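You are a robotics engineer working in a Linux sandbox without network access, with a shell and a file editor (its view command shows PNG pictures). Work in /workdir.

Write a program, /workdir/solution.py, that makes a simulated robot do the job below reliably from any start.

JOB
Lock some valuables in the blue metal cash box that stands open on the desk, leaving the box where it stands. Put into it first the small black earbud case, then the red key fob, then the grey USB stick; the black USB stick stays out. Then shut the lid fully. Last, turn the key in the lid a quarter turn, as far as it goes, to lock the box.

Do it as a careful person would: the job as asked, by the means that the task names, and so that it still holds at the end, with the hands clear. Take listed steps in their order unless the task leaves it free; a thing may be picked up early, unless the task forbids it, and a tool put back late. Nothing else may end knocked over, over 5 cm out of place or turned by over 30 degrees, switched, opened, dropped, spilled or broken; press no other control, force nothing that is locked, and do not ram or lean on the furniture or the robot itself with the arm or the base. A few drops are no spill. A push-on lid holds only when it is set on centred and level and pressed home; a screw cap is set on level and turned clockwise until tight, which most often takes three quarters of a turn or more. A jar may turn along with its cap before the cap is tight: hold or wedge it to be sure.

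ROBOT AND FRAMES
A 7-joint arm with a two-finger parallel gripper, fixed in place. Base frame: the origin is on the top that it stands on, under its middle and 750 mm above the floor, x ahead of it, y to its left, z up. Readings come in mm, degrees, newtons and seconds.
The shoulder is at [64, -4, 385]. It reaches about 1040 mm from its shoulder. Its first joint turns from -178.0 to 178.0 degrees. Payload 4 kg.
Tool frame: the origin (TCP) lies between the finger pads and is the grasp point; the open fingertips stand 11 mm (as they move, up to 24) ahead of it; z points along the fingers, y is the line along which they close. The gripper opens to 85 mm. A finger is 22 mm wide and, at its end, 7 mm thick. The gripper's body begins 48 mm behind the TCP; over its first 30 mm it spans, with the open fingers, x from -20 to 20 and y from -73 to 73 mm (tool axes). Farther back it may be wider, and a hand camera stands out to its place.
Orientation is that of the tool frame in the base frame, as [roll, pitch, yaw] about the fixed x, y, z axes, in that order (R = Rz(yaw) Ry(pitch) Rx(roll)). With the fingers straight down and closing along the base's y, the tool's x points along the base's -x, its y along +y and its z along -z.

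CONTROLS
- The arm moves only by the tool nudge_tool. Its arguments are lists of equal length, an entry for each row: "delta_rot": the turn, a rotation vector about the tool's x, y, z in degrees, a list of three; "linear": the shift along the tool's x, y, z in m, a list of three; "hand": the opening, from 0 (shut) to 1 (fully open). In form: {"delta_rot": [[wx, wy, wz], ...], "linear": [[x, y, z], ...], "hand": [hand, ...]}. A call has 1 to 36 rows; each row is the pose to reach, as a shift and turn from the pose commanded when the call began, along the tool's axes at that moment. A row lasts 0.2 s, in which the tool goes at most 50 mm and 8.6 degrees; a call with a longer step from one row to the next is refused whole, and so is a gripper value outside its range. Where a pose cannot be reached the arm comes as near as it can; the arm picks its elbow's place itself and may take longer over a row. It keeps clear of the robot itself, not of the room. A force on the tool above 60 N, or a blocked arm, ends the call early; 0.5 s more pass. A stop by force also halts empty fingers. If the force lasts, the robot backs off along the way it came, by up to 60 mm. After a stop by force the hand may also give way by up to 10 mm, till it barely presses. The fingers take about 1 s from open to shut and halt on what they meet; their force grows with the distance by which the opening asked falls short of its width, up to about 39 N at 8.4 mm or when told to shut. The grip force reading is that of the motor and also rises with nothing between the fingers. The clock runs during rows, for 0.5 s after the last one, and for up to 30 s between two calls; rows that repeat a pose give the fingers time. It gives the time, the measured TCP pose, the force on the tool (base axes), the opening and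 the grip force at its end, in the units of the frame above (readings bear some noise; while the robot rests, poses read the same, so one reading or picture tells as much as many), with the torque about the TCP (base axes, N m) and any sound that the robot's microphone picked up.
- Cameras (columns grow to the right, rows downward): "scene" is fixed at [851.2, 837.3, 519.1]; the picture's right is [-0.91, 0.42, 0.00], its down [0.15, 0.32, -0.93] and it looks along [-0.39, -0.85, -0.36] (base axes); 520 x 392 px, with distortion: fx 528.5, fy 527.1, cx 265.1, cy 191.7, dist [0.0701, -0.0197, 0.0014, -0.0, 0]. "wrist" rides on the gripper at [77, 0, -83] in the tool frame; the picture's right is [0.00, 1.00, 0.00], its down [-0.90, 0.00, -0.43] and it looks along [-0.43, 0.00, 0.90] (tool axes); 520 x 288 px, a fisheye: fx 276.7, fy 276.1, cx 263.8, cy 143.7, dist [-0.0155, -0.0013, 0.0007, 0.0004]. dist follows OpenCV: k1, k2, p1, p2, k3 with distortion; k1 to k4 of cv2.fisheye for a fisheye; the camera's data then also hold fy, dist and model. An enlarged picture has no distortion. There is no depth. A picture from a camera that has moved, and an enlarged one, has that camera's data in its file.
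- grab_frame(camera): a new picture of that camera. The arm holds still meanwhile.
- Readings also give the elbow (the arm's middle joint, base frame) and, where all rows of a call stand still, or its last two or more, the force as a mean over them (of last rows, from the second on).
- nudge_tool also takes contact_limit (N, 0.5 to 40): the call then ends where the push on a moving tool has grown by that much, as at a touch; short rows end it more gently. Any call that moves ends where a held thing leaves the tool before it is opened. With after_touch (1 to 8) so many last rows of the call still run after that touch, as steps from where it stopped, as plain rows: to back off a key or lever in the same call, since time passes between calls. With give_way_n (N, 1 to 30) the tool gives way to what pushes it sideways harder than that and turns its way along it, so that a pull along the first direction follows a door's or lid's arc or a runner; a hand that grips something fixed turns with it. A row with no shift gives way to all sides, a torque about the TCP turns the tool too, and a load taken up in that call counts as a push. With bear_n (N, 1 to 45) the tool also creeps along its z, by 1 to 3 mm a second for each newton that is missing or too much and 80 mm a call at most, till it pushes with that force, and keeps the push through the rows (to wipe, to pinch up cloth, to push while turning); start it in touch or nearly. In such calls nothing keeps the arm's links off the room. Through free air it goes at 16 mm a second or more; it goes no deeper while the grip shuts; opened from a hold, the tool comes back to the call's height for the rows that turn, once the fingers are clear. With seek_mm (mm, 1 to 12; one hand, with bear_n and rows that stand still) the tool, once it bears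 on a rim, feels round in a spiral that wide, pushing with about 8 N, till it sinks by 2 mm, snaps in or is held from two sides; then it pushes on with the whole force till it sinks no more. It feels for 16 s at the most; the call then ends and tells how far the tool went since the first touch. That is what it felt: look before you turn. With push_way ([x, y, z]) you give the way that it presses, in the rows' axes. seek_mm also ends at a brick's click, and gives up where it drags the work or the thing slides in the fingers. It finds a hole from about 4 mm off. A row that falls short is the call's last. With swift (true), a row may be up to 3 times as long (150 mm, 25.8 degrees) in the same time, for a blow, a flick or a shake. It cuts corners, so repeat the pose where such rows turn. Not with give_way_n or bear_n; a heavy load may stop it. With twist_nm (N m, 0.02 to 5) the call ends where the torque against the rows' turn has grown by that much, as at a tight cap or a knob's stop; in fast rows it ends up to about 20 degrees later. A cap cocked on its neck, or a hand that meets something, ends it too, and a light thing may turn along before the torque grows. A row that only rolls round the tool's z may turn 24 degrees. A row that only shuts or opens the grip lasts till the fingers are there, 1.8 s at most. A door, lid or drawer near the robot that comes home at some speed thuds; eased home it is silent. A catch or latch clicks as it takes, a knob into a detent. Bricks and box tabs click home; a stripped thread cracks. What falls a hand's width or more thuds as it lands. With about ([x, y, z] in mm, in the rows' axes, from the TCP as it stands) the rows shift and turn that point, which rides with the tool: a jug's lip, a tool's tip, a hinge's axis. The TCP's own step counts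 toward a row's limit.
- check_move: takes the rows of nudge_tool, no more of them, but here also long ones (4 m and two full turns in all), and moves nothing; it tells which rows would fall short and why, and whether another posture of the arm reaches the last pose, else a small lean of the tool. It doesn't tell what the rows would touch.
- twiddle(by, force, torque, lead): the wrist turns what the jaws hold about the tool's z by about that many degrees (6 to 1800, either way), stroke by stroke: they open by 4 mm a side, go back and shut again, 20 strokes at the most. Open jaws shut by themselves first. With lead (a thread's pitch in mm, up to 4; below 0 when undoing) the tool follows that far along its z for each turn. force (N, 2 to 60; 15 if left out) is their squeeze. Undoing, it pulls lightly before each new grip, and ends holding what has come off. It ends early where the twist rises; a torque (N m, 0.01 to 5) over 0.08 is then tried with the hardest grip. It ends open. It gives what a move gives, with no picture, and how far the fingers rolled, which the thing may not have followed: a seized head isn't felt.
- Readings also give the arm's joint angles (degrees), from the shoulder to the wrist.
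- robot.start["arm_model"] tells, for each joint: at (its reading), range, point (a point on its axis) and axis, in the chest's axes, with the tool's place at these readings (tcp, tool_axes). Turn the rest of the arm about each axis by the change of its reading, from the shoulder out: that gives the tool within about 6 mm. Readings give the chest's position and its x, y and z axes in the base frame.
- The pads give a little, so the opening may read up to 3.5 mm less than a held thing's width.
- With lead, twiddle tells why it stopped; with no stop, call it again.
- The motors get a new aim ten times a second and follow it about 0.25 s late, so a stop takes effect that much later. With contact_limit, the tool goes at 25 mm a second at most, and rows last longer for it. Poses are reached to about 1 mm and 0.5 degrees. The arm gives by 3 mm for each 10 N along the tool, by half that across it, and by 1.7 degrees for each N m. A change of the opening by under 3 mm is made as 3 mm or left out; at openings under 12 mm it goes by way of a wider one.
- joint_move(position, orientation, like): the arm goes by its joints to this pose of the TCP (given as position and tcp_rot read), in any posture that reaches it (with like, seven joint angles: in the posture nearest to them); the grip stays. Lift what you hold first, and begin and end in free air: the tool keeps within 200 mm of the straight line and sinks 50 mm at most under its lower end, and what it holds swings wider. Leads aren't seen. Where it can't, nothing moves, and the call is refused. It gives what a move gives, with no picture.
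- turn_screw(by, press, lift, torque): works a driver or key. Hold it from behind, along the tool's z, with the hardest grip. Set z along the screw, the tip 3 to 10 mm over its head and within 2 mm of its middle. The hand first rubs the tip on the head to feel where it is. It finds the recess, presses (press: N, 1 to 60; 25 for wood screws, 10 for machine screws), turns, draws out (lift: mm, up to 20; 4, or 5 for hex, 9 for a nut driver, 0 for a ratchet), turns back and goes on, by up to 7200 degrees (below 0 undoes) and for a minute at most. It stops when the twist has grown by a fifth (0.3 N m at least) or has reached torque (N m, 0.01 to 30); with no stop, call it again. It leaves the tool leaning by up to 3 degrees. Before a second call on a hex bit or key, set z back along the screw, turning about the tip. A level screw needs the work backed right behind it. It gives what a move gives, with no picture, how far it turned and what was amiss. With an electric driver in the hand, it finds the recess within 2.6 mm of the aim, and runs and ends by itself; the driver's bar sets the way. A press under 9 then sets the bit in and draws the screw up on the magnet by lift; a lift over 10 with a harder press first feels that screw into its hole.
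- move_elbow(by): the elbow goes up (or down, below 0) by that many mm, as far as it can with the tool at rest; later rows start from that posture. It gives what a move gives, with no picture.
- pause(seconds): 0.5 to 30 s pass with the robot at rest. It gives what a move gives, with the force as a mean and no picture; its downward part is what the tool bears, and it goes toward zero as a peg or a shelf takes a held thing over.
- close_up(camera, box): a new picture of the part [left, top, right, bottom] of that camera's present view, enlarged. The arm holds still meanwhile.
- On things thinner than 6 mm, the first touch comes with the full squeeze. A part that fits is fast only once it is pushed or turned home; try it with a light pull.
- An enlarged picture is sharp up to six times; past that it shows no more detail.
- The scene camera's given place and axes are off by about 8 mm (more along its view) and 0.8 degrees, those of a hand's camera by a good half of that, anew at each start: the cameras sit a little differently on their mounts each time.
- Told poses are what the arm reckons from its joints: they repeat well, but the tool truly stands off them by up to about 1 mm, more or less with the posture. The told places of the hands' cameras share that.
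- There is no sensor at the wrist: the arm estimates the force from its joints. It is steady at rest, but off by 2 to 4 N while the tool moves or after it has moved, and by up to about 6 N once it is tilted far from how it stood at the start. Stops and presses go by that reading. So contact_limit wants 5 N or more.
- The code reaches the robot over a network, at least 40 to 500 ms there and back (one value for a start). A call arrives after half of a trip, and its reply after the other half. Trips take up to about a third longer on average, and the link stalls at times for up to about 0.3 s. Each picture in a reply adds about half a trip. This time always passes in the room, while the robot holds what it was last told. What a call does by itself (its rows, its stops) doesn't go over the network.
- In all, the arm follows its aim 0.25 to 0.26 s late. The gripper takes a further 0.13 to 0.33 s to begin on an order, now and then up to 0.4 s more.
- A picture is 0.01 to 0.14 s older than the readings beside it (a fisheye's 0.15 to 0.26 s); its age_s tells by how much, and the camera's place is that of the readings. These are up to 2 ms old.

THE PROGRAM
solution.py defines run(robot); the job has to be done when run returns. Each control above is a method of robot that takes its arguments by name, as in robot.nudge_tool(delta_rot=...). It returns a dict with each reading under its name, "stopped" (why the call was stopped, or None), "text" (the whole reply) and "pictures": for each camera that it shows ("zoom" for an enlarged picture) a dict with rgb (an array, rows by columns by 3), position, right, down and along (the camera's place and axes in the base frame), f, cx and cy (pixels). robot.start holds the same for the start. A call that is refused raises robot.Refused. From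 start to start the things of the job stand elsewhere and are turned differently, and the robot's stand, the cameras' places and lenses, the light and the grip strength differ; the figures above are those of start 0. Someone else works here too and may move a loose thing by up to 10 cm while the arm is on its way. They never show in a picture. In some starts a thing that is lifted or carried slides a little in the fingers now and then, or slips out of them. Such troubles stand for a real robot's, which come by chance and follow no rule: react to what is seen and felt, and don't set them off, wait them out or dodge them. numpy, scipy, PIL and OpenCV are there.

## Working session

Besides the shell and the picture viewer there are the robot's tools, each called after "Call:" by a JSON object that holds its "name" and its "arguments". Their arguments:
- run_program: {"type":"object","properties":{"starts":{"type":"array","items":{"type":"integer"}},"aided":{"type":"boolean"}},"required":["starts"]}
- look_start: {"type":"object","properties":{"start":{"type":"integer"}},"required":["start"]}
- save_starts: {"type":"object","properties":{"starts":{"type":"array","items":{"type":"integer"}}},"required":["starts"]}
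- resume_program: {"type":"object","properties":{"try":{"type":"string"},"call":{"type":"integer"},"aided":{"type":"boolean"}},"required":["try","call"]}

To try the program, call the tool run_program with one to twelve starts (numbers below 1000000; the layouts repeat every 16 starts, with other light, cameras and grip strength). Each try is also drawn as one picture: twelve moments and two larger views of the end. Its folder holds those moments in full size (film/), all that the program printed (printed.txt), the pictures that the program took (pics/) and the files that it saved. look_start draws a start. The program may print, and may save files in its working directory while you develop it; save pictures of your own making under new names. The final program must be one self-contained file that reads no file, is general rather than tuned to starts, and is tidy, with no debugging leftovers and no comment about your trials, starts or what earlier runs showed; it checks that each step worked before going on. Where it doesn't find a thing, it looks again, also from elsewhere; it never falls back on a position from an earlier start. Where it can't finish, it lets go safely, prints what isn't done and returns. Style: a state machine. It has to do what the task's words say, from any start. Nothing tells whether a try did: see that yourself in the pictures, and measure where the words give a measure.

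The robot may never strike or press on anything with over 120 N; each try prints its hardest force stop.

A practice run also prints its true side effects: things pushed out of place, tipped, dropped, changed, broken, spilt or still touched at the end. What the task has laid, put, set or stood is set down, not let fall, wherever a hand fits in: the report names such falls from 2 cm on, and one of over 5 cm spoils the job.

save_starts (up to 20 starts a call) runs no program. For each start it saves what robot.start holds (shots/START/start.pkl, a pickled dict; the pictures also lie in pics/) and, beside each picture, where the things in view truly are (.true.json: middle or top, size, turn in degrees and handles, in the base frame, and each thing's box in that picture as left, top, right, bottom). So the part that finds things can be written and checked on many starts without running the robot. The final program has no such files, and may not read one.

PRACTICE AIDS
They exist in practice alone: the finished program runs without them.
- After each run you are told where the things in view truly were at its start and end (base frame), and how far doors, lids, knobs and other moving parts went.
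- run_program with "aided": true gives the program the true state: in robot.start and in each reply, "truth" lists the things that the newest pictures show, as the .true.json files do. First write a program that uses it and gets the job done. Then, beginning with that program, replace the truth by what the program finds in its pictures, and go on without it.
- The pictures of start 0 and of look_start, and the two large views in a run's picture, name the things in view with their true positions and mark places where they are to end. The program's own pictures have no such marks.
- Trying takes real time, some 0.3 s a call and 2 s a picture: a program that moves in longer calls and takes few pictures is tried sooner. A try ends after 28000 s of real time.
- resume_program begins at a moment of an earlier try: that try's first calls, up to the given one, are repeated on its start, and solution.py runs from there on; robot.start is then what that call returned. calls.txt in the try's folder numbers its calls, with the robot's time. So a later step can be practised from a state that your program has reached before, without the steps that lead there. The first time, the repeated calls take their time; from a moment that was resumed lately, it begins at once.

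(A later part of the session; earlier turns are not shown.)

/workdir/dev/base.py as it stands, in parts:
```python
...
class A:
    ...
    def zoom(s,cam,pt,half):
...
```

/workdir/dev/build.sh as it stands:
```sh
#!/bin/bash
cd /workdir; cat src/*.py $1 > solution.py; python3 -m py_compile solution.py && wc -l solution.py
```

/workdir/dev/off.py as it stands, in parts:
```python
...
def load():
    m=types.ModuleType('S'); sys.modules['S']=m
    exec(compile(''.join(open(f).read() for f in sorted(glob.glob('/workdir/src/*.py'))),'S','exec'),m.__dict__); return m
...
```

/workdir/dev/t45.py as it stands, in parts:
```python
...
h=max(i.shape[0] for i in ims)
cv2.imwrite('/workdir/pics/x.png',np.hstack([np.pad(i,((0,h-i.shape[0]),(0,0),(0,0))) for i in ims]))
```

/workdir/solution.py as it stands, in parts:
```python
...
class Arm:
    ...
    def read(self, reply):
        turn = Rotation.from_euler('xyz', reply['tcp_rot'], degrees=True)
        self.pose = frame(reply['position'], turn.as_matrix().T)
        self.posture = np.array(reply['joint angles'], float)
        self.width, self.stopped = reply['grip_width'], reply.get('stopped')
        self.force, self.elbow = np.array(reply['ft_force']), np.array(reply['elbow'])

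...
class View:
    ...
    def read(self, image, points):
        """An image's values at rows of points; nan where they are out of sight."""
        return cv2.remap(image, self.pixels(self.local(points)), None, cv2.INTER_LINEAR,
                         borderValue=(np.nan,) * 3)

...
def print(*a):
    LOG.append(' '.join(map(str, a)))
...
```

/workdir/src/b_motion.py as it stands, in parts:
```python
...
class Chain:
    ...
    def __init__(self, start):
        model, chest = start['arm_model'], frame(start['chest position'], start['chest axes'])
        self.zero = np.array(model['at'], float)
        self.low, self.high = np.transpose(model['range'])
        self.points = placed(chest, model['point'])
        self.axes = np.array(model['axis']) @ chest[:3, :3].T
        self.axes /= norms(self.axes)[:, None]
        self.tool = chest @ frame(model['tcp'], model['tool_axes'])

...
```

```bash
cd /workdir && sed -i '/^STICK_ON_EDGE/d;/^TIPPED_STICK/d' src/d_room.py && grep -c "ON_EDGE\|TIPPED" src/d_room.py; for s in 53 37 46 42; do echo == $s; sed -n '/^CLOSE_LID/,/^TURN_KEY/p' runs/036_start$s/log.txt | grep -v "search\|fit " | cut -c1-200; grep -B4 "^CLOSE_LID" runs/036_start$s/log.txt | grep fit | tail -1; done
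```

```text
0
== 53
CLOSE_LID 112 251.5 [368. 136. 223.] [  36.   22.    2.  121.   18.   42. -120.] w 85.3 cpu 53 lid 100.0 key 90.0 [384.0, 85.0, 30.0] -81.0
   MOVED earbud case [391.0, 27.0, 19.0] [397.0, 30.0, 19.0] 10 CLOSE_LID 119
   MOVED cash box [384.0, 85.0, 30.0] [389.0, 88.0, 30.0] 0 CLOSE_LID 119
   MOVED USB stick [347.0, 87.0, 10.0] [352.0, 89.0, 10.0] 90 CLOSE_LID 119
     row 119 [292.7, 71.3, 96.5] [-2.4, 0.2, 1.6] [0.22, 0.27, 0.18] 50.0
     row 120 [291.6, 71.7, 81.9] [-3.6, 0.9, 0.4] [-0.49, -0.08, 0.2] 50.0
   STOP 122 nudge_tool [295.4, 72.6, 86.8] [-0.5, 1.1, 0.0] 64.3 None thud
CHECK_LID 123 284.9 [294.  78. 146.] [ 28.  26.   6. 142.  11.  14. -25.] w 64.3 cpu 54 lid -0.0 key 90.0 [390.0, 88.0, 30.0] -80.0
CHECK_KEY 128 293.7 [366. 136. 232.] [  37.   21.    2.  120.   18.   44. -119.] w 85.3 cpu 57 lid -0.0 key 90.0 [390.0, 88.0, 30.0] -80.0
   see the key 0.39 [346.2  80.4  12. ] 
TURN_KEY 130 298.7 [347. 134. 216.] [  35.   23.   -0.  120.   15.   45. -138.] w 85.3 cpu 58 lid -0.0 key 90.0 [390.0, 88.0, 30.0] -80.0
== 37
CLOSE_LID 127 295.3 [366. 136. 223.] [  36.   22.    1.  121.   18.   42. -120.] w 84.8 cpu 60 lid 100.0 key 90.0 [384.0, 85.0, 30.0] -81.0
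   MOVED earbud case [390.0, 29.0, 19.0] [395.0, 32.0, 19.0] 9 CLOSE_LID 133
   MOVED cash box [384.0, 85.0, 30.0] [389.0, 88.0, 30.0] 0 CLOSE_LID 133
     row 133 [291.8, 72.5, 96.4] [-1.7, -3.7, 3.4] [0.33, 0.32, -0.18] 50.0
     row 134 [291.2, 72.8, 81.7] [-2.9, -2.0, 3.0] [-0.49, -0.1, -0.26] 50.0
   STOP 136 nudge_tool [294.9, 74.1, 86.7] [0.4, -0.3, -1.0] 64.4 None thud
CHECK_LID 137 329.5 [295.  79. 147.] [ 28.  26.   5. 142.  11.  14. -26.] w 64.4 cpu 61 lid -0.0 key 90.0 [391.0, 89.0, 30.0] -81.0
CHECK_KEY 142 338.2 [366. 137. 233.] [  37.   21.    2.  120.   17.   44. -119.] w 85.2 cpu 64 lid -0.0 key 90.0 [391.0, 89.0, 30.0] -81.0
   see the key 0.40 [346.6  82.5  12. ] 
TURN_KEY 144 343.6 [347. 136. 216.] [  35.   23.   -0.  120.   15.   45. -138.] w 85.2 cpu 65 lid -0.0 key 90.0 [391.0, 89.0, 30.0] -81.0
== 46
CLOSE_LID 127 342.7 [361. 156. 223.] [  40.   21.    2.  122.   20.   40. -112.] w 84.7 cpu 63 lid 100.0 key 90.0 [390.0, 111.0, 30.0] -88.0
     row 133 [301.4, 108.2, 96.7] [3.3, -2.7, 3.8] [-0.19, 0.0, 0.1] 49.9
     row 134 [300.3, 108.3, 82.3] [-0.7, 0.9, 4.2] [0.41, -0.03, 0.25] 49.9
CHECK_LID 137 379.9 [300. 108. 147.] [ 24.  26.  -0. 140.   0.  14. -22.] w 63.6 cpu 64 lid -0.0 key 90.0 [389.0, 111.0, 30.0] -88.0
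CHECK_KEY 142 390.2 [363.  63. 233.] [  1.  13.   0. 133. -23.  30.  81.] w 85.1 cpu 67 lid -0.0 key 90.0 [389.0, 111.0, 30.0] -88.0
   see the key 0.49 [344.2 109.7   0. ] 
TURN_KEY 144 396.4 [336.  55. 217.] [ -5.  15.  -2. 135. -25.  31. 106.] w 85.1 cpu 68 lid -0.0 key 90.0 [389.0, 111.0, 30.0] -88.0
== 42
CLOSE_LID 116 275.3 [426. 148. 223.] [  28.   32.    2.  101.    6.   58. -154.] w 85.3 cpu 58 lid 100.0 key 90.0 [396.0, 102.0, 30.0] 79.0
     row 123 [485.5, 86.5, 95.0] [-2.3, -2.6, 0.7] [0.02, 0.22, 0.08] 49.9
   STOP 124 nudge_tool [486.7, 86.6, 82.2] [-3.9, -3.6, 6.4] 49.9 None thud
CHECK_LID 127 311.9 [497.  84. 144.] [  9.  44.   0.  96.  -4.  50. -16.] w 63.5 cpu 59 lid -0.0 key 90.0 [397.0, 102.0, 30.0] 80.0
CHECK_KEY 133 325.6 [443.  76. 233.] [  3.  31.  -3. 102.  -7.  58. 148.] w 85.3 cpu 61 lid -0.0 key 90.0 [397.0, 102.0, 30.0] 80.0
   see the key 0.47 [441.5  95.  168. ] 
TURN_KEY 135 329.7 [476.  52. 217.] [  0.  34.   1. 100. -12.  56. 138.] w 85.3 cpu 62 lid -0.0 key 90.0 [397.0, 102.0, 30.0] 80.0
```

```bash
cd /workdir && dev/build.sh && awk 'length>100' solution.py | wc -l && grep -n "truth\|open(\|pickle\|TODO\|debug" solution.py; python3 - <<'E'
import ast,re
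src=open('/workdir/solution.py').read(); t=ast.parse(src)
names=[n.name for n in ast.walk(t) if isinstance(n,(ast.FunctionDef,ast.ClassDef))]+[x.id for n in t.body if isinstance(n,ast.Assign) for g in n.targets for x in ast.walk(g) if isinstance(x,ast.Name)]+[a.asname or a.name for n in t.body if isinstance(n,(ast.Import,ast.ImportFrom)) for a in n.names]
print('used once:',[n for n in names if len(re.findall(r'\b'+n+r'\b',src))<2])
E
grep -n "#" solution.py | cut -c1-120; md5sum solution.py
```

```text
1373 solution.py
0
used once: ['calibrate', 'find', 'approach', 'grasp', 'carry', 'set_down', 'check_thing', 'close_lid', 'check_lid', 'turn_key', 'check_key', 'give_up']
28:# ---------------------------------------------------------------- geometry
124:# The cash box: x runs along the hinge, y towards it.
135:# The desk and the monitor: y points to the user.
143:# The robot's own plate, column and post, and the berth that the elbow has to give the post.
153:# ------------------------------------------------------------------ motion
203:    SWIVEL = 2  # the joint that rolls the upper arm
274:    LEVERS = np.array([9, 9, 5, 7, 4, 5, 1.5])  # mm that the arm sweeps for a degree of each joint
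466:# ------------------------------------------------------------------ vision
737:# ---------------------------------------------------------------- the room
977:# ----------------------------------------------------------------- the job
1006:    TRIES = 12    # visits to one state, for one thing; one that ends in trouble counts as four
1007:    LOOKS = 36    # views in one search
1008:    HIGH = 480    # a height above all that stands on the desk
1009:    HOVER = 75    # how far before a thing the hand stops to look
1010:    PLAY = 14     # how much wider than a thing the fingers open
1017:        self.target = None    # the tool's pose for taking a thing or for laying it down
1018:        self.held = None      # the held thing's frame, in the tool frame
1019:        self.left_at = None   # where the hand last had to do with the next thing
1020:        self.key_turn = None  # how far the key was last seen to be turned
1038:    # ---- moves that the states share
1122:    # ---- the states
1132:        if arm.posture[1] < -15:  # the shoulder is bent back
3b293caff5bbc7dc637e97101a0898d5  solution.py
```

Call:
{"name": "run_program", "arguments": {"starts": [100,101,102,103,104,105,106,107,108,109,110,111]}}

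```text
start 100: the program ran to its end; ended at 365 s after 146 calls; force stops 0; side effects: none; picture: runs/037_start100/film.png
truly, at the start (base frame, mm): earbud case middle [651.0, -342.0, 13.0], turned -148.0 degrees; cash box middle [281.0, -88.0, 30.0], turned 152.0 degrees; key fob middle [503.0, -321.0, 6.0], turned 79.0 degrees; USB stick middle [6.0, -249.0, 4.0], turned 135.0 degrees; cash box lid middle [236.0, -172.0, 138.0], turned to 100.0 degrees (shut 0.0, open 100.0); coin middle [372.0, -81.0, 6.0], turned 147.0 degrees; coin middle [337.0, -63.0, 5.0], turned 156.0 degrees; coin middle [343.0, -135.0, 6.0], turned 156.0 degrees; coin middle [288.0, -46.0, 5.0], turned 156.0 degrees; coin middle [302.0, -115.0, 5.0], turned 154.0 degrees; coin middle [248.0, -20.0, 5.0], turned 147.0 degrees; coin middle [262.0, -91.0, 5.0], turned 148.0 degrees
truly, at the end (base frame, mm): cash box middle [284.0, -87.0, 30.0], turned 153.0 degrees; cash box lid middle [284.0, -86.0, 65.0], turned to -0.0 degrees (shut 0.0, open 100.0); cash box key middle [304.0, -47.0, 82.0], turned to -0.0 degrees (shut 0.0, open 90.0); desk drawer middle [152.0, -26.0, -113.0], slid to 0.0 (shut 0.0, open 320.0); monitor middle [320.0, -440.0, 211.0], turned 135.0 degrees
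truly, parts that move: cash box lid turns from 0 (shut) to 100 (open) degrees: 100 at the start, -0 to 100 on the way, -0 at the end; cash box key turns from 0 (shut) to 90 (open) degrees: 90 at the start, -0 to 90 on the way, -0 at the end; desk drawer slides from 0 (shut) to 320 (open) mm: 0 at the start, 0 to 0 on the way, 0 at the end; desk drawer key turns from 0 (shut) to 90 (open) degrees: 0 at the start, 0 to 0 on the way, 0 at the end
The lid is shut and the key is turned.

start 101: the program ran to its end; ended at 386 s after 148 calls; force stops 0; side effects: none; picture: runs/037_start101/film.png
truly, at the start (base frame, mm): earbud case middle [744.0, 32.0, 13.0], turned -161.0 degrees; cash box middle [384.0, 85.0, 30.0], turned -81.0 degrees; key fob middle [615.0, 120.0, 6.0], turned -138.0 degrees; USB stick middle [180.0, -222.0, 4.0], turned 180.0 degrees; cash box lid middle [478.0, 99.0, 138.0], turned to 100.0 degrees (shut 0.0, open 100.0); cash box key middle [501.0, 103.0, 178.0], turned to 90.0 degrees (shut 0.0, open 90.0); monitor middle [537.0, -135.0, 211.0], turned 180.0 degrees
truly, at the end (base frame, mm): cash box middle [390.0, 89.0, 30.0], turned -78.0 degrees; cash box lid middle [388.0, 89.0, 65.0], turned to -0.0 degrees (shut 0.0, open 100.0); cash box key middle [346.0, 80.0, 82.0], turned to -0.0 degrees (shut 0.0, open 90.0); monitor middle [537.0, -135.0, 211.0], turned 180.0 degrees; USB stick middle [220.0, -222.0, 4.0], turned 180.0 degrees; desk drawer key middle [255.0, 203.0, -78.0], turned to 0.0 degrees (shut 0.0, open 90.0); desk drawer middle [126.0, 39.0, -113.0], slid to 0.0 (shut 0.0, open 320.0); monitor cord middle [652.0, -242.0, 57.0]
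truly, parts that move: cash box lid turns from 0 (shut) to 100 (open) degrees: 100 at the start, -0 to 100 on the way, -0 at the end; cash box key turns from 0 (shut) to 90 (open) degrees: 90 at the start, -0 to 90 on the way, -0 at the end; desk drawer key turns from 0 (shut) to 90 (open) degrees: 0 at the start, 0 to 0 on the way, 0 at the end; desk drawer slides from 0 (shut) to 320 (open) mm: 0 at the start, 0 to 0 on the way, 0 at the end
The lid is shut and the key is turned.

start 102: the program ran to its end; ended at 349 s after 141 calls; force stops 0; side effects: none; picture: runs/037_start102/film.png
truly, at the start (base frame, mm): earbud case middle [555.0, 121.0, 13.0], turned 164.0 degrees; cash box middle [374.0, 118.0, 30.0], turned 165.0 degrees; key fob middle [731.0, 121.0, 6.0], turned 2.0 degrees; USB stick middle [180.0, -222.0, 4.0], turned 180.0 degrees; cash box lid middle [350.0, 26.0, 138.0], turned to 100.0 degrees (shut 0.0, open 100.0); monitor middle [537.0, -135.0, 211.0], turned 180.0 degrees; coin middle [461.0, 147.0, 6.0], turned 161.0 degrees
truly, at the end (base frame, mm): cash box middle [375.0, 120.0, 30.0], turned 168.0 degrees; cash box lid middle [376.0, 122.0, 65.0], turned to -0.0 degrees (shut 0.0, open 100.0); cash box key middle [385.0, 164.0, 82.0], turned to -0.0 degrees (shut 0.0, open 90.0); desk drawer key middle [255.0, 203.0, -78.0], turned to 0.0 degrees (shut 0.0, open 90.0); monitor middle [537.0, -135.0, 211.0], turned 180.0 degrees
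truly, parts that move: cash box lid turns from 0 (shut) to 100 (open) degrees: 100 at the start, -0 to 100 on the way, -0 at the end; cash box key turns from 0 (shut) to 90 (open) degrees: 90 at the start, -0 to 90 on the way, -0 at the end; desk drawer key turns from 0 (shut) to 90 (open) degrees: 0 at the start, 0 to 0 on the way, 0 at the end; desk drawer slides from 0 (shut) to 320 (open) mm: 0 at the start, 0 to 0 on the way, 0 at the end
The lid is shut and the key is turned.

start 103: the program ran to its end; ended at 371 s after 143 calls; force stops 0; side effects: none; picture: runs/037_start103/film.png
truly, at the start (base frame, mm): earbud case middle [914.0, 40.0, 13.0], turned 141.0 degrees; cash box middle [494.0, 123.0, 30.0], turned 93.0 degrees; key fob middle [821.0, 145.0, 6.0], turned 148.0 degrees; USB stick middle [180.0, -222.0, 4.0], turned 180.0 degrees; cash box lid middle [399.0, 117.0, 138.0], turned to 100.0 degrees (shut 0.0, open 100.0); cash box key middle [376.0, 116.0, 178.0], turned to 90.0 degrees (shut 0.0, open 90.0)
truly, at the end (base frame, mm): cash box middle [495.0, 122.0, 30.0], turned 96.0 degrees; cash box lid middle [497.0, 122.0, 65.0], turned to -0.0 degrees (shut 0.0, open 100.0); cash box key middle [540.0, 127.0, 82.0], turned to 0.0 degrees (shut 0.0, open 90.0); monitor middle [537.0, -135.0, 211.0], turned 180.0 degrees; monitor cord middle [652.0, -242.0, 57.0]; PIN note middle [910.0, 120.0, 1.0], its own corners [[933.0, 155.0, 0.0], [875.0, 143.0, 0.0], [887.0, 84.0, 0.0], [946.0, 97.0, 0.0]], 100% lying open; desk drawer key middle [255.0, 203.0, -78.0], turned to 0.0 degrees (shut 0.0, open 90.0)
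truly, parts that move: cash box lid turns from 0 (shut) to 100 (open) degrees: 100 at the start, -0 to 100 on the way, -0 at the end; cash box key turns from 0 (shut) to 90 (open) degrees: 90 at the start, -0 to 90 on the way, 0 at the end; desk drawer key turns from 0 (shut) to 90 (open) degrees: 0 at the start, 0 to 0 on the way, 0 at the end; desk drawer slides from 0 (shut) to 320 (open) mm: 0 at the start, 0 to 0 on the way, 0 at the end
The lid is shut and the key is turned.

start 104: the program ran to its end; ended at 410 s after 151 calls; force stops 0; side effects: none; picture: runs/037_start104/film.png
truly, at the start (base frame, mm): earbud case middle [131.0, -813.0, 13.0], turned 29.0 degrees; cash box middle [95.0, -345.0, 30.0], turned 18.0 degrees; key fob middle [68.0, -582.0, 6.0], turned 128.0 degrees; USB stick middle [-222.0, -180.0, 4.0], turned 90.0 degrees; cash box lid middle [65.0, -255.0, 138.0], turned to 100.0 degrees (shut 0.0, open 100.0); coin middle [167.0, -368.0, 5.0], turned 14.0 degrees; coin middle [145.0, -316.0, 6.0], turned 22.0 degrees; coin middle [121.0, -379.0, 5.0], turned 22.0 degrees; coin middle [106.0, -330.0, 5.0], turned 14.0 degrees; coin middle [75.0, -403.0, 5.0], turned 23.0 degrees
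truly, at the end (base frame, mm): cash box middle [93.0, -347.0, 30.0], turned 21.0 degrees; cash box lid middle [94.0, -349.0, 65.0], turned to -0.0 degrees (shut 0.0, open 100.0); cash box key middle [109.0, -389.0, 82.0], turned to 0.2 degrees (shut 0.0, open 90.0); monitor middle [-135.0, -537.0, 211.0], turned 90.0 degrees; desk drawer key middle [203.0, -255.0, -78.0], turned to 0.0 degrees (shut 0.0, open 90.0)
truly, parts that move: cash box lid turns from 0 (shut) to 100 (open) degrees: 100 at the start, -0 to 100 on the way, -0 at the end; cash box key turns from 0 (shut) to 90 (open) degrees: 90 at the start, -0 to 90 on the way, 0.2 at the end; desk drawer key turns from 0 (shut) to 90 (open) degrees: 0 at the start, 0 to 0 on the way, 0 at the end; desk drawer slides from 0 (shut) to 320 (open) mm: 0 at the start, 0 to 0 on the way, 0 at the end; monitor power point switch turns from -8 (shut) to 8 (open) degrees: 8 at the start, 8 to 8 on the way, 8 at the end
The lid is shut and the key is turned.

start 105: the program ran to its end; ended at 551 s after 179 calls; force stops 0; side effects: none; picture: runs/037_start105/film.png
truly, at the start (base frame, mm): earbud case middle [444.0, 53.0, 13.0], turned -82.0 degrees; cash box middle [297.0, 141.0, 30.0], turned -175.0 degrees; key fob middle [613.0, 152.0, 6.0], turned -22.0 degrees; USB stick middle [130.0, -222.0, 4.0], turned 180.0 degrees; cash box lid middle [305.0, 46.0, 138.0], turned to 100.0 degrees (shut 0.0, open 100.0); cash box key middle [307.0, 23.0, 178.0], turned to 90.0 degrees (shut 0.0, open 90.0); monitor middle [487.0, -135.0, 211.0], turned 180.0 degrees; monitor plug middle [640.0, -329.0, 150.0], turned 180.0 degrees
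truly, at the end (base frame, mm): cash box middle [296.0, 140.0, 30.0], turned -173.0 degrees; cash box lid middle [296.0, 141.0, 65.0], turned to -0.0 degrees (shut 0.0, open 100.0); cash box key middle [290.0, 184.0, 82.0], turned to 0.0 degrees (shut 0.0, open 90.0); monitor middle [487.0, -135.0, 211.0], turned 180.0 degrees; desk drawer middle [76.0, 39.0, -113.0], slid to 0.0 (shut 0.0, open 320.0)
truly, parts that move: cash box lid turns from 0 (shut) to 100 (open) degrees: 100 at the start, -0 to 100 on the way, -0 at the end; cash box key turns from 0 (shut) to 90 (open) degrees: 90 at the start, -0 to 90 on the way, 0 at the end; desk drawer slides from 0 (shut) to 320 (open) mm: 0 at the start, 0 to 0 on the way, 0 at the end; desk drawer key turns from 0 (shut) to 90 (open) degrees: 0 at the start, 0 to 0 on the way, 0 at the end
The lid is shut and the key is turned.

start 106: the program ran to its end; ended at 350 s after 138 calls; force stops 0; side effects: none; picture: runs/037_start106/film.png
truly, at the start (base frame, mm): earbud case middle [771.0, -1.0, 13.0], turned -172.0 degrees; cash box middle [396.0, 102.0, 30.0], turned 79.0 degrees; key fob middle [640.0, 38.0, 6.0], turned 126.0 degrees; USB stick middle [180.0, -222.0, 4.0], turned 180.0 degrees; cash box lid middle [303.0, 120.0, 138.0], turned to 100.0 degrees (shut 0.0, open 100.0); cash box key middle [280.0, 124.0, 178.0], turned to 90.0 degrees (shut 0.0, open 90.0); monitor middle [536.0, -134.0, 211.0], turned 179.0 degrees; monitor power point switch middle [690.0, -337.0, 202.0], turned to 8.0 degrees (shut -8.0, open 8.0); coin middle [431.0, 17.0, 6.0], turned 75.0 degrees; monitor plug middle [690.0, -329.0, 150.0], turned 180.0 degrees; monitor cord middle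 [652.0, -241.0, 57.0]; coin middle [437.0, 56.0, 5.0], turned 83.0 degrees; coin middle [370.0, 29.0, 6.0], turned 83.0 degrees; coin middle [377.0, 73.0, 5.0], turned 82.0 degrees; coin middle [438.0, 107.0, 5.0], turned 83.0 degrees
truly, at the end (base frame, mm): cash box middle [396.0, 100.0, 30.0], turned 81.0 degrees; cash box lid middle [397.0, 100.0, 65.0], turned to -0.0 degrees (shut 0.0, open 100.0); cash box key middle [440.0, 93.0, 82.0], turned to -0.0 degrees (shut 0.0, open 90.0); monitor middle [536.0, -134.0, 211.0], turned 179.0 degrees; monitor cord middle [652.0, -241.0, 57.0]; desk drawer key middle [255.0, 203.0, -78.0], turned to 0.0 degrees (shut 0.0, open 90.0); USB stick middle [220.0, -222.0, 4.0], turned 180.0 degrees
truly, parts that move: cash box lid turns from 0 (shut) to 100 (open) degrees: 100 at the start, -0 to 100 on the way, -0 at the end; cash box key turns from 0 (shut) to 90 (open) degrees: 90 at the start, -0 to 90 on the way, -0 at the end; monitor power point switch turns from -8 (shut) to 8 (open) degrees: 8 at the start, 8 to 8 on the way, 8 at the end; desk drawer key turns from 0 (shut) to 90 (open) degrees: 0 at the start, 0 to 0 on the way, 0 at the end; desk drawer slides from 0 (shut) to 320 (open) mm: 0 at the start, 0 to 0 on the way, 0 at the end
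The lid is shut and the key is turned.

start 107: the program ran to its end; ended at 392 s after 152 calls; force stops 0; side effects: none; picture: runs/037_start107/film.png
truly, at the start (base frame, mm): earbud case middle [270.0, -829.0, 13.0], turned 13.0 degrees; cash box middle [200.0, -303.0, 30.0], turned 19.0 degrees; key fob middle [262.0, -552.0, 6.0], turned 151.0 degrees; USB stick middle [-122.0, -180.0, 4.0], turned 90.0 degrees; cash box lid middle [169.0, -213.0, 138.0], turned to 100.0 degrees (shut 0.0, open 100.0); monitor middle [-35.0, -537.0, 211.0], turned 90.0 degrees; monitor power point switch middle [-236.0, -690.0, 202.0], turned to 8.0 degrees (shut -8.0, open 8.0); monitor plug middle [-228.0, -690.0, 150.0], turned 90.0 degrees; monitor cord middle [-141.0, -653.0, 57.0]
truly, at the end (base frame, mm): cash box middle [199.0, -303.0, 30.0], turned 20.0 degrees; cash box lid middle [200.0, -305.0, 65.0], turned to -0.0 degrees (shut 0.0, open 100.0); cash box key middle [215.0, -345.0, 82.0], turned to 0.0 degrees (shut 0.0, open 90.0); monitor middle [-35.0, -537.0, 211.0], turned 90.0 degrees; desk drawer key middle [303.0, -255.0, -78.0], turned to 0.0 degrees (shut 0.0, open 90.0); USB stick middle [-122.0, -220.0, 4.0], turned 90.0 degrees; desk drawer middle [139.0, -126.0, -113.0], slid to 0.0 (shut 0.0, open 320.0)
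truly, parts that move: cash box lid turns from 0 (shut) to 100 (open) degrees: 100 at the start, -0 to 100 on the way, -0 at the end; monitor power point switch turns from -8 (shut) to 8 (open) degrees: 8 at the start, 8 to 8 on the way, 8 at the end; cash box key turns from 0 (shut) to 90 (open) degrees: 90 at the start, -0 to 90 on the way, 0 at the end; desk drawer key turns from 0 (shut) to 90 (open) degrees: 0 at the start, 0 to 0 on the way, 0 at the end; desk drawer slides from 0 (shut) to 320 (open) mm: 0 at the start, 0 to 0 on the way, 0 at the end
The lid is shut and the key is turned.

start 108: the program ran to its end; ended at 455 s after 175 calls; force stops 0; side effects: none; picture: runs/037_start108/film.png
truly, at the start (base frame, mm): earbud case middle [700.0, 9.0, 13.0], turned -140.0 degrees; cash box middle [422.0, 79.0, 30.0], turned 13.0 degrees; key fob middle [795.0, 16.0, 6.0], turned 56.0 degrees; USB stick middle [130.0, -222.0, 4.0], turned 180.0 degrees; cash box lid middle [400.0, 171.0, 138.0], turned to 100.0 degrees (shut 0.0, open 100.0); cash box key middle [395.0, 194.0, 178.0], turned to 90.0 degrees (shut 0.0, open 90.0); monitor middle [487.0, -135.0, 211.0], turned 180.0 degrees
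truly, at the end (base frame, mm): cash box middle [421.0, 78.0, 30.0], turned 15.0 degrees; cash box lid middle [422.0, 77.0, 65.0], turned to -0.0 degrees (shut 0.0, open 100.0); cash box key middle [433.0, 35.0, 82.0], turned to 0.0 degrees (shut 0.0, open 90.0); monitor middle [487.0, -135.0, 211.0], turned 180.0 degrees; monitor cord middle [602.0, -242.0, 57.0]; USB stick middle [170.0, -222.0, 4.0], turned 180.0 degrees; desk drawer key middle [205.0, 203.0, -78.0], turned to 0.0 degrees (shut 0.0, open 90.0); PIN note middle [860.0, 120.0, 1.0], its own corners [[883.0, 155.0, 0.0], [825.0, 143.0, 0.0], [837.0, 84.0, 0.0], [896.0, 97.0, 0.0]], 100% lying open
truly, parts that move: cash box lid turns from 0 (shut) to 100 (open) degrees: 100 at the start, -0 to 100 on the way, -0 at the end; cash box key turns from 0 (shut) to 90 (open) degrees: 90 at the start, -0 to 90 on the way, 0 at the end; desk drawer key turns from 0 (shut) to 90 (open) degrees: 0 at the start, 0 to 0 on the way, 0 at the end; monitor power point switch turns from -8 (shut) to 8 (open) degrees: 8 at the start, 8 to 8 on the way, 8 at the end; desk drawer slides from 0 (shut) to 320 (open) mm: 0 at the start, 0 to 0 on the way, 0 at the end
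The lid is shut and the key is turned.

start 109: the program ran to its end; ended at 365 s after 149 calls; force stops 0; side effects: none; picture: runs/037_start109/film.png
truly, at the start (base frame, mm): earbud case middle [700.0, 108.0, 13.0], turned 82.0 degrees; cash box middle [362.0, 104.0, 30.0], turned 71.0 degrees; key fob middle [798.0, 49.0, 6.0], turned 10.0 degrees; USB stick middle [130.0, -222.0, 4.0], turned 180.0 degrees; cash box lid middle [272.0, 135.0, 138.0], turned to 100.0 degrees (shut 0.0, open 100.0); cash box key middle [250.0, 142.0, 178.0], turned to 90.0 degrees (shut 0.0, open 90.0); monitor middle [487.0, -135.0, 211.0], turned 180.0 degrees; coin middle [384.0, 15.0, 6.0], turned 67.0 degrees; coin middle [396.0, 53.0, 5.0], turned 75.0 degrees; coin middle [405.0, 103.0, 5.0], turned 75.0 degrees; coin middle [326.0, 35.0, 6.0], turned 75.0 degrees; coin middle [339.0, 78.0, 5.0], turned 74.0 degrees; coin middle [424.0, 147.0, 5.0], turned 67.0 degrees; coin middle [356.0, 122.0, 5.0], turned 67.0 degrees; coin middle [370.0, 161.0, 6.0], turned 75.0 degrees; monitor cord middle [602.0, -242.0, 57.0]
truly, at the end (base frame, mm): cash box middle [363.0, 104.0, 30.0], turned 73.0 degrees; cash box lid middle [365.0, 103.0, 65.0], turned to -0.0 degrees (shut 0.0, open 100.0); cash box key middle [406.0, 90.0, 82.0], turned to -0.0 degrees (shut 0.0, open 90.0); monitor middle [487.0, -135.0, 211.0], turned 180.0 degrees; monitor cord middle [602.0, -242.0, 57.0]; desk drawer key middle [205.0, 203.0, -78.0], turned to 0.0 degrees (shut 0.0, open 90.0); USB stick middle [170.0, -222.0, 4.0], turned 180.0 degrees
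truly, parts that move: cash box lid turns from 0 (shut) to 100 (open) degrees: 100 at the start, -0 to 100 on the way, -0 at the end; cash box key turns from 0 (shut) to 90 (open) degrees: 90 at the start, -0 to 90 on the way, -0 at the end; desk drawer key turns from 0 (shut) to 90 (open) degrees: 0 at the start, 0 to 0 on the way, 0 at the end; desk drawer slides from 0 (shut) to 320 (open) mm: 0 at the start, 0 to 0 on the way, 0 at the end
The lid is shut and the key is turned.

start 110: the program ran to its end; ended at 509 s after 165 calls; force stops 0; side effects: none; picture: runs/037_start110/film.png
truly, at the start (base frame, mm): earbud case middle [538.0, 139.0, 13.0], turned -87.0 degrees; cash box middle [390.0, 111.0, 30.0], turned -88.0 degrees; key fob middle [616.0, 34.0, 6.0], turned -100.0 degrees; USB stick middle [180.0, -222.0, 4.0], turned 180.0 degrees; cash box lid middle [485.0, 114.0, 138.0], turned to 100.0 degrees (shut 0.0, open 100.0); cash box key middle [508.0, 115.0, 178.0], turned to 90.0 degrees (shut 0.0, open 90.0); monitor middle [537.0, -135.0, 211.0], turned 180.0 degrees; monitor power point switch middle [690.0, -337.0, 202.0], turned to 8.0 degrees (shut -8.0, open 8.0); monitor plug middle [690.0, -329.0, 150.0], turned 180.0 degrees
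truly, at the end (base frame, mm): cash box middle [390.0, 111.0, 30.0], turned -87.0 degrees; cash box lid middle [388.0, 111.0, 65.0], turned to -0.0 degrees (shut 0.0, open 100.0); cash box key middle [345.0, 109.0, 82.0], turned to -0.0 degrees (shut 0.0, open 90.0); monitor middle [537.0, -135.0, 211.0], turned 180.0 degrees; desk drawer key middle [255.0, 203.0, -78.0], turned to 0.0 degrees (shut 0.0, open 90.0); USB stick middle [220.0, -222.0, 4.0], turned 180.0 degrees; desk drawer middle [126.0, 39.0, -113.0], slid to 0.0 (shut 0.0, open 320.0)
truly, parts that move: cash box lid turns from 0 (shut) to 100 (open) degrees: 100 at the start, -0 to 100 on the way, -0 at the end; cash box key turns from 0 (shut) to 90 (open) degrees: 90 at the start, -0 to 90 on the way, -0 at the end; monitor power point switch turns from -8 (shut) to 8 (open) degrees: 8 at the start, 8 to 8 on the way, 8 at the end; desk drawer key turns from 0 (shut) to 90 (open) degrees: 0 at the start, 0 to 0 on the way, 0 at the end; desk drawer slides from 0 (shut) to 320 (open) mm: 0 at the start, 0 to 0 on the way, 0 at the end
The lid is shut and the key is turned.

start 111: the program ran to its end; ended at 364 s after 146 calls; force stops 0; side effects: none; picture: runs/037_start111/film.png
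truly, at the start (base frame, mm): earbud case middle [849.0, -4.0, 13.0], turned 162.0 degrees; cash box middle [303.0, 106.0, 30.0], turned 54.0 degrees; key fob middle [658.0, -3.0, 6.0], turned -10.0 degrees; USB stick middle [180.0, -222.0, 4.0], turned 180.0 degrees; cash box lid middle [226.0, 162.0, 138.0], turned to 100.0 degrees (shut 0.0, open 100.0); cash box key middle [207.0, 176.0, 178.0], turned to 90.0 degrees (shut 0.0, open 90.0); monitor middle [537.0, -135.0, 211.0], turned 180.0 degrees; coin middle [375.0, 129.0, 5.0], turned 50.0 degrees
truly, at the end (base frame, mm): cash box middle [303.0, 105.0, 30.0], turned 56.0 degrees; cash box lid middle [305.0, 104.0, 65.0], turned to -0.0 degrees (shut 0.0, open 100.0); cash box key middle [341.0, 80.0, 82.0], turned to -0.0 degrees (shut 0.0, open 90.0); monitor middle [537.0, -135.0, 211.0], turned 180.0 degrees; USB stick middle [220.0, -222.0, 4.0], turned 180.0 degrees; desk drawer key middle [255.0, 203.0, -78.0], turned to 0.0 degrees (shut 0.0, open 90.0); desk drawer middle [126.0, 39.0, -113.0], slid to 0.0 (shut 0.0, open 320.0); monitor cord middle [652.0, -242.0, 57.0]
truly, parts that move: cash box lid turns from 0 (shut) to 100 (open) degrees: 100 at the start, -0 to 100 on the way, -0 at the end; cash box key turns from 0 (shut) to 90 (open) degrees: 90 at the start, -0 to 90 on the way, -0 at the end; desk drawer key turns from 0 (shut) to 90 (open) degrees: 0 at the start, 0 to 0 on the way, 0 at the end; desk drawer slides from 0 (shut) to 320 (open) mm: 0 at the start, 0 to 0 on the way, 0 at the end
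The lid is shut and the key is turned.
```

```bash
cd /workdir && cat runs/037_start100/calls.txt | sed -n 40,52p; ls runs/037_start100/pics | head -12; cat runs/037_start100/pics/$(ls runs/037_start100/pics | grep zoom.json | tail -1); cat runs/037_start*/printed.txt | sort | uniq -c
cat > dev/trays.py <<'E'
import sys,glob,json,cv2,numpy as np
rows=[]
for d in sorted(glob.glob(f'/workdir/runs/{sys.argv[1]}*'),key=lambda d:int(d.split('start')[1])):
    F=sorted(glob.glob(d+'/pics/*zoom.json'),key=lambda f:int(f.split('/')[-1].split('_')[0])); J=[json.load(open(f)) for f in F]
    scene=np.array(json.load(open(d+'/pics/000_scene.json'))['position']); far=[np.linalg.norm(np.array(j['position'])-scene)>5 for j in J]
    pick=[F[i] for i in range(2,len(F)) if far[i] and not far[i-1] and far[i-2] and np.linalg.norm(np.subtract(J[i]['position'],J[i-2]['position']))<1]
    print(d.split('/')[-1],len(pick),end='; ')
    ims=[]
    for f in pick[:4]:
        im=cv2.imread(f[:-4]+'png'); h,w=im.shape[:2]; im=im[h//12:-h//12,w//12:-w//12]; im=(255*(im/255.)**.6).astype(np.uint8); ims.append(cv2.resize(im,(200,200),interpolation=cv2.INTER_AREA))
    ims+=[ims[0]*0]*(4-len(ims)); r=np.hstack(ims); cv2.putText(r,d.split('start')[1],(4,18),0,.6,(0,255,255),2); rows.append(r)
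if len(rows)%2: rows.append(rows[0]*0)
cv2.imwrite('/workdir/pics/x.png',np.vstack([np.hstack(rows[i:i+2]) for i in range(0,len(rows),2)]))
E
python3 dev/trays.py 037
```

```text
40 111.1 s joint_move
41 111.2 s close_up
42 111.4 s close_up
43 115.9 s nudge_tool
44 118.5 s nudge_tool
45 120.3 s nudge_tool
46 122.5 s nudge_tool
47 126.4 s joint_move
48 129.9 s joint_move
49 133.3 s joint_move
50 135.5 s nudge_tool
51 135.6 s close_up
52 135.8 s close_up
000_scene.json
000_scene.png
000_wrist.json
000_wrist.png
002_zoom.json
002_zoom.png
003_zoom.json
003_zoom.png
008_zoom.json
008_zoom.png
009_zoom.json
009_zoom.png
{"position": [303.8, -48.8, 313.9], "right": [-0.5622, 0.8271, 0.0013], "down": [0.8072, 0.5484, 0.2186], "along": [0.1801, 0.1239, -0.9758], "f": 1224.6, "cx": 261.2, "cy": 539.8, "age_s": 0.208}     12 The lid is shut and the key is turned.
037_start100 3; 037_start101 3; 037_start102 3; 037_start103 3; 037_start104 3; 037_start105 3; 037_start106 3; 037_start107 4; 037_start108 3; 037_start109 3; 037_start110 3; 037_start111 3; 
```

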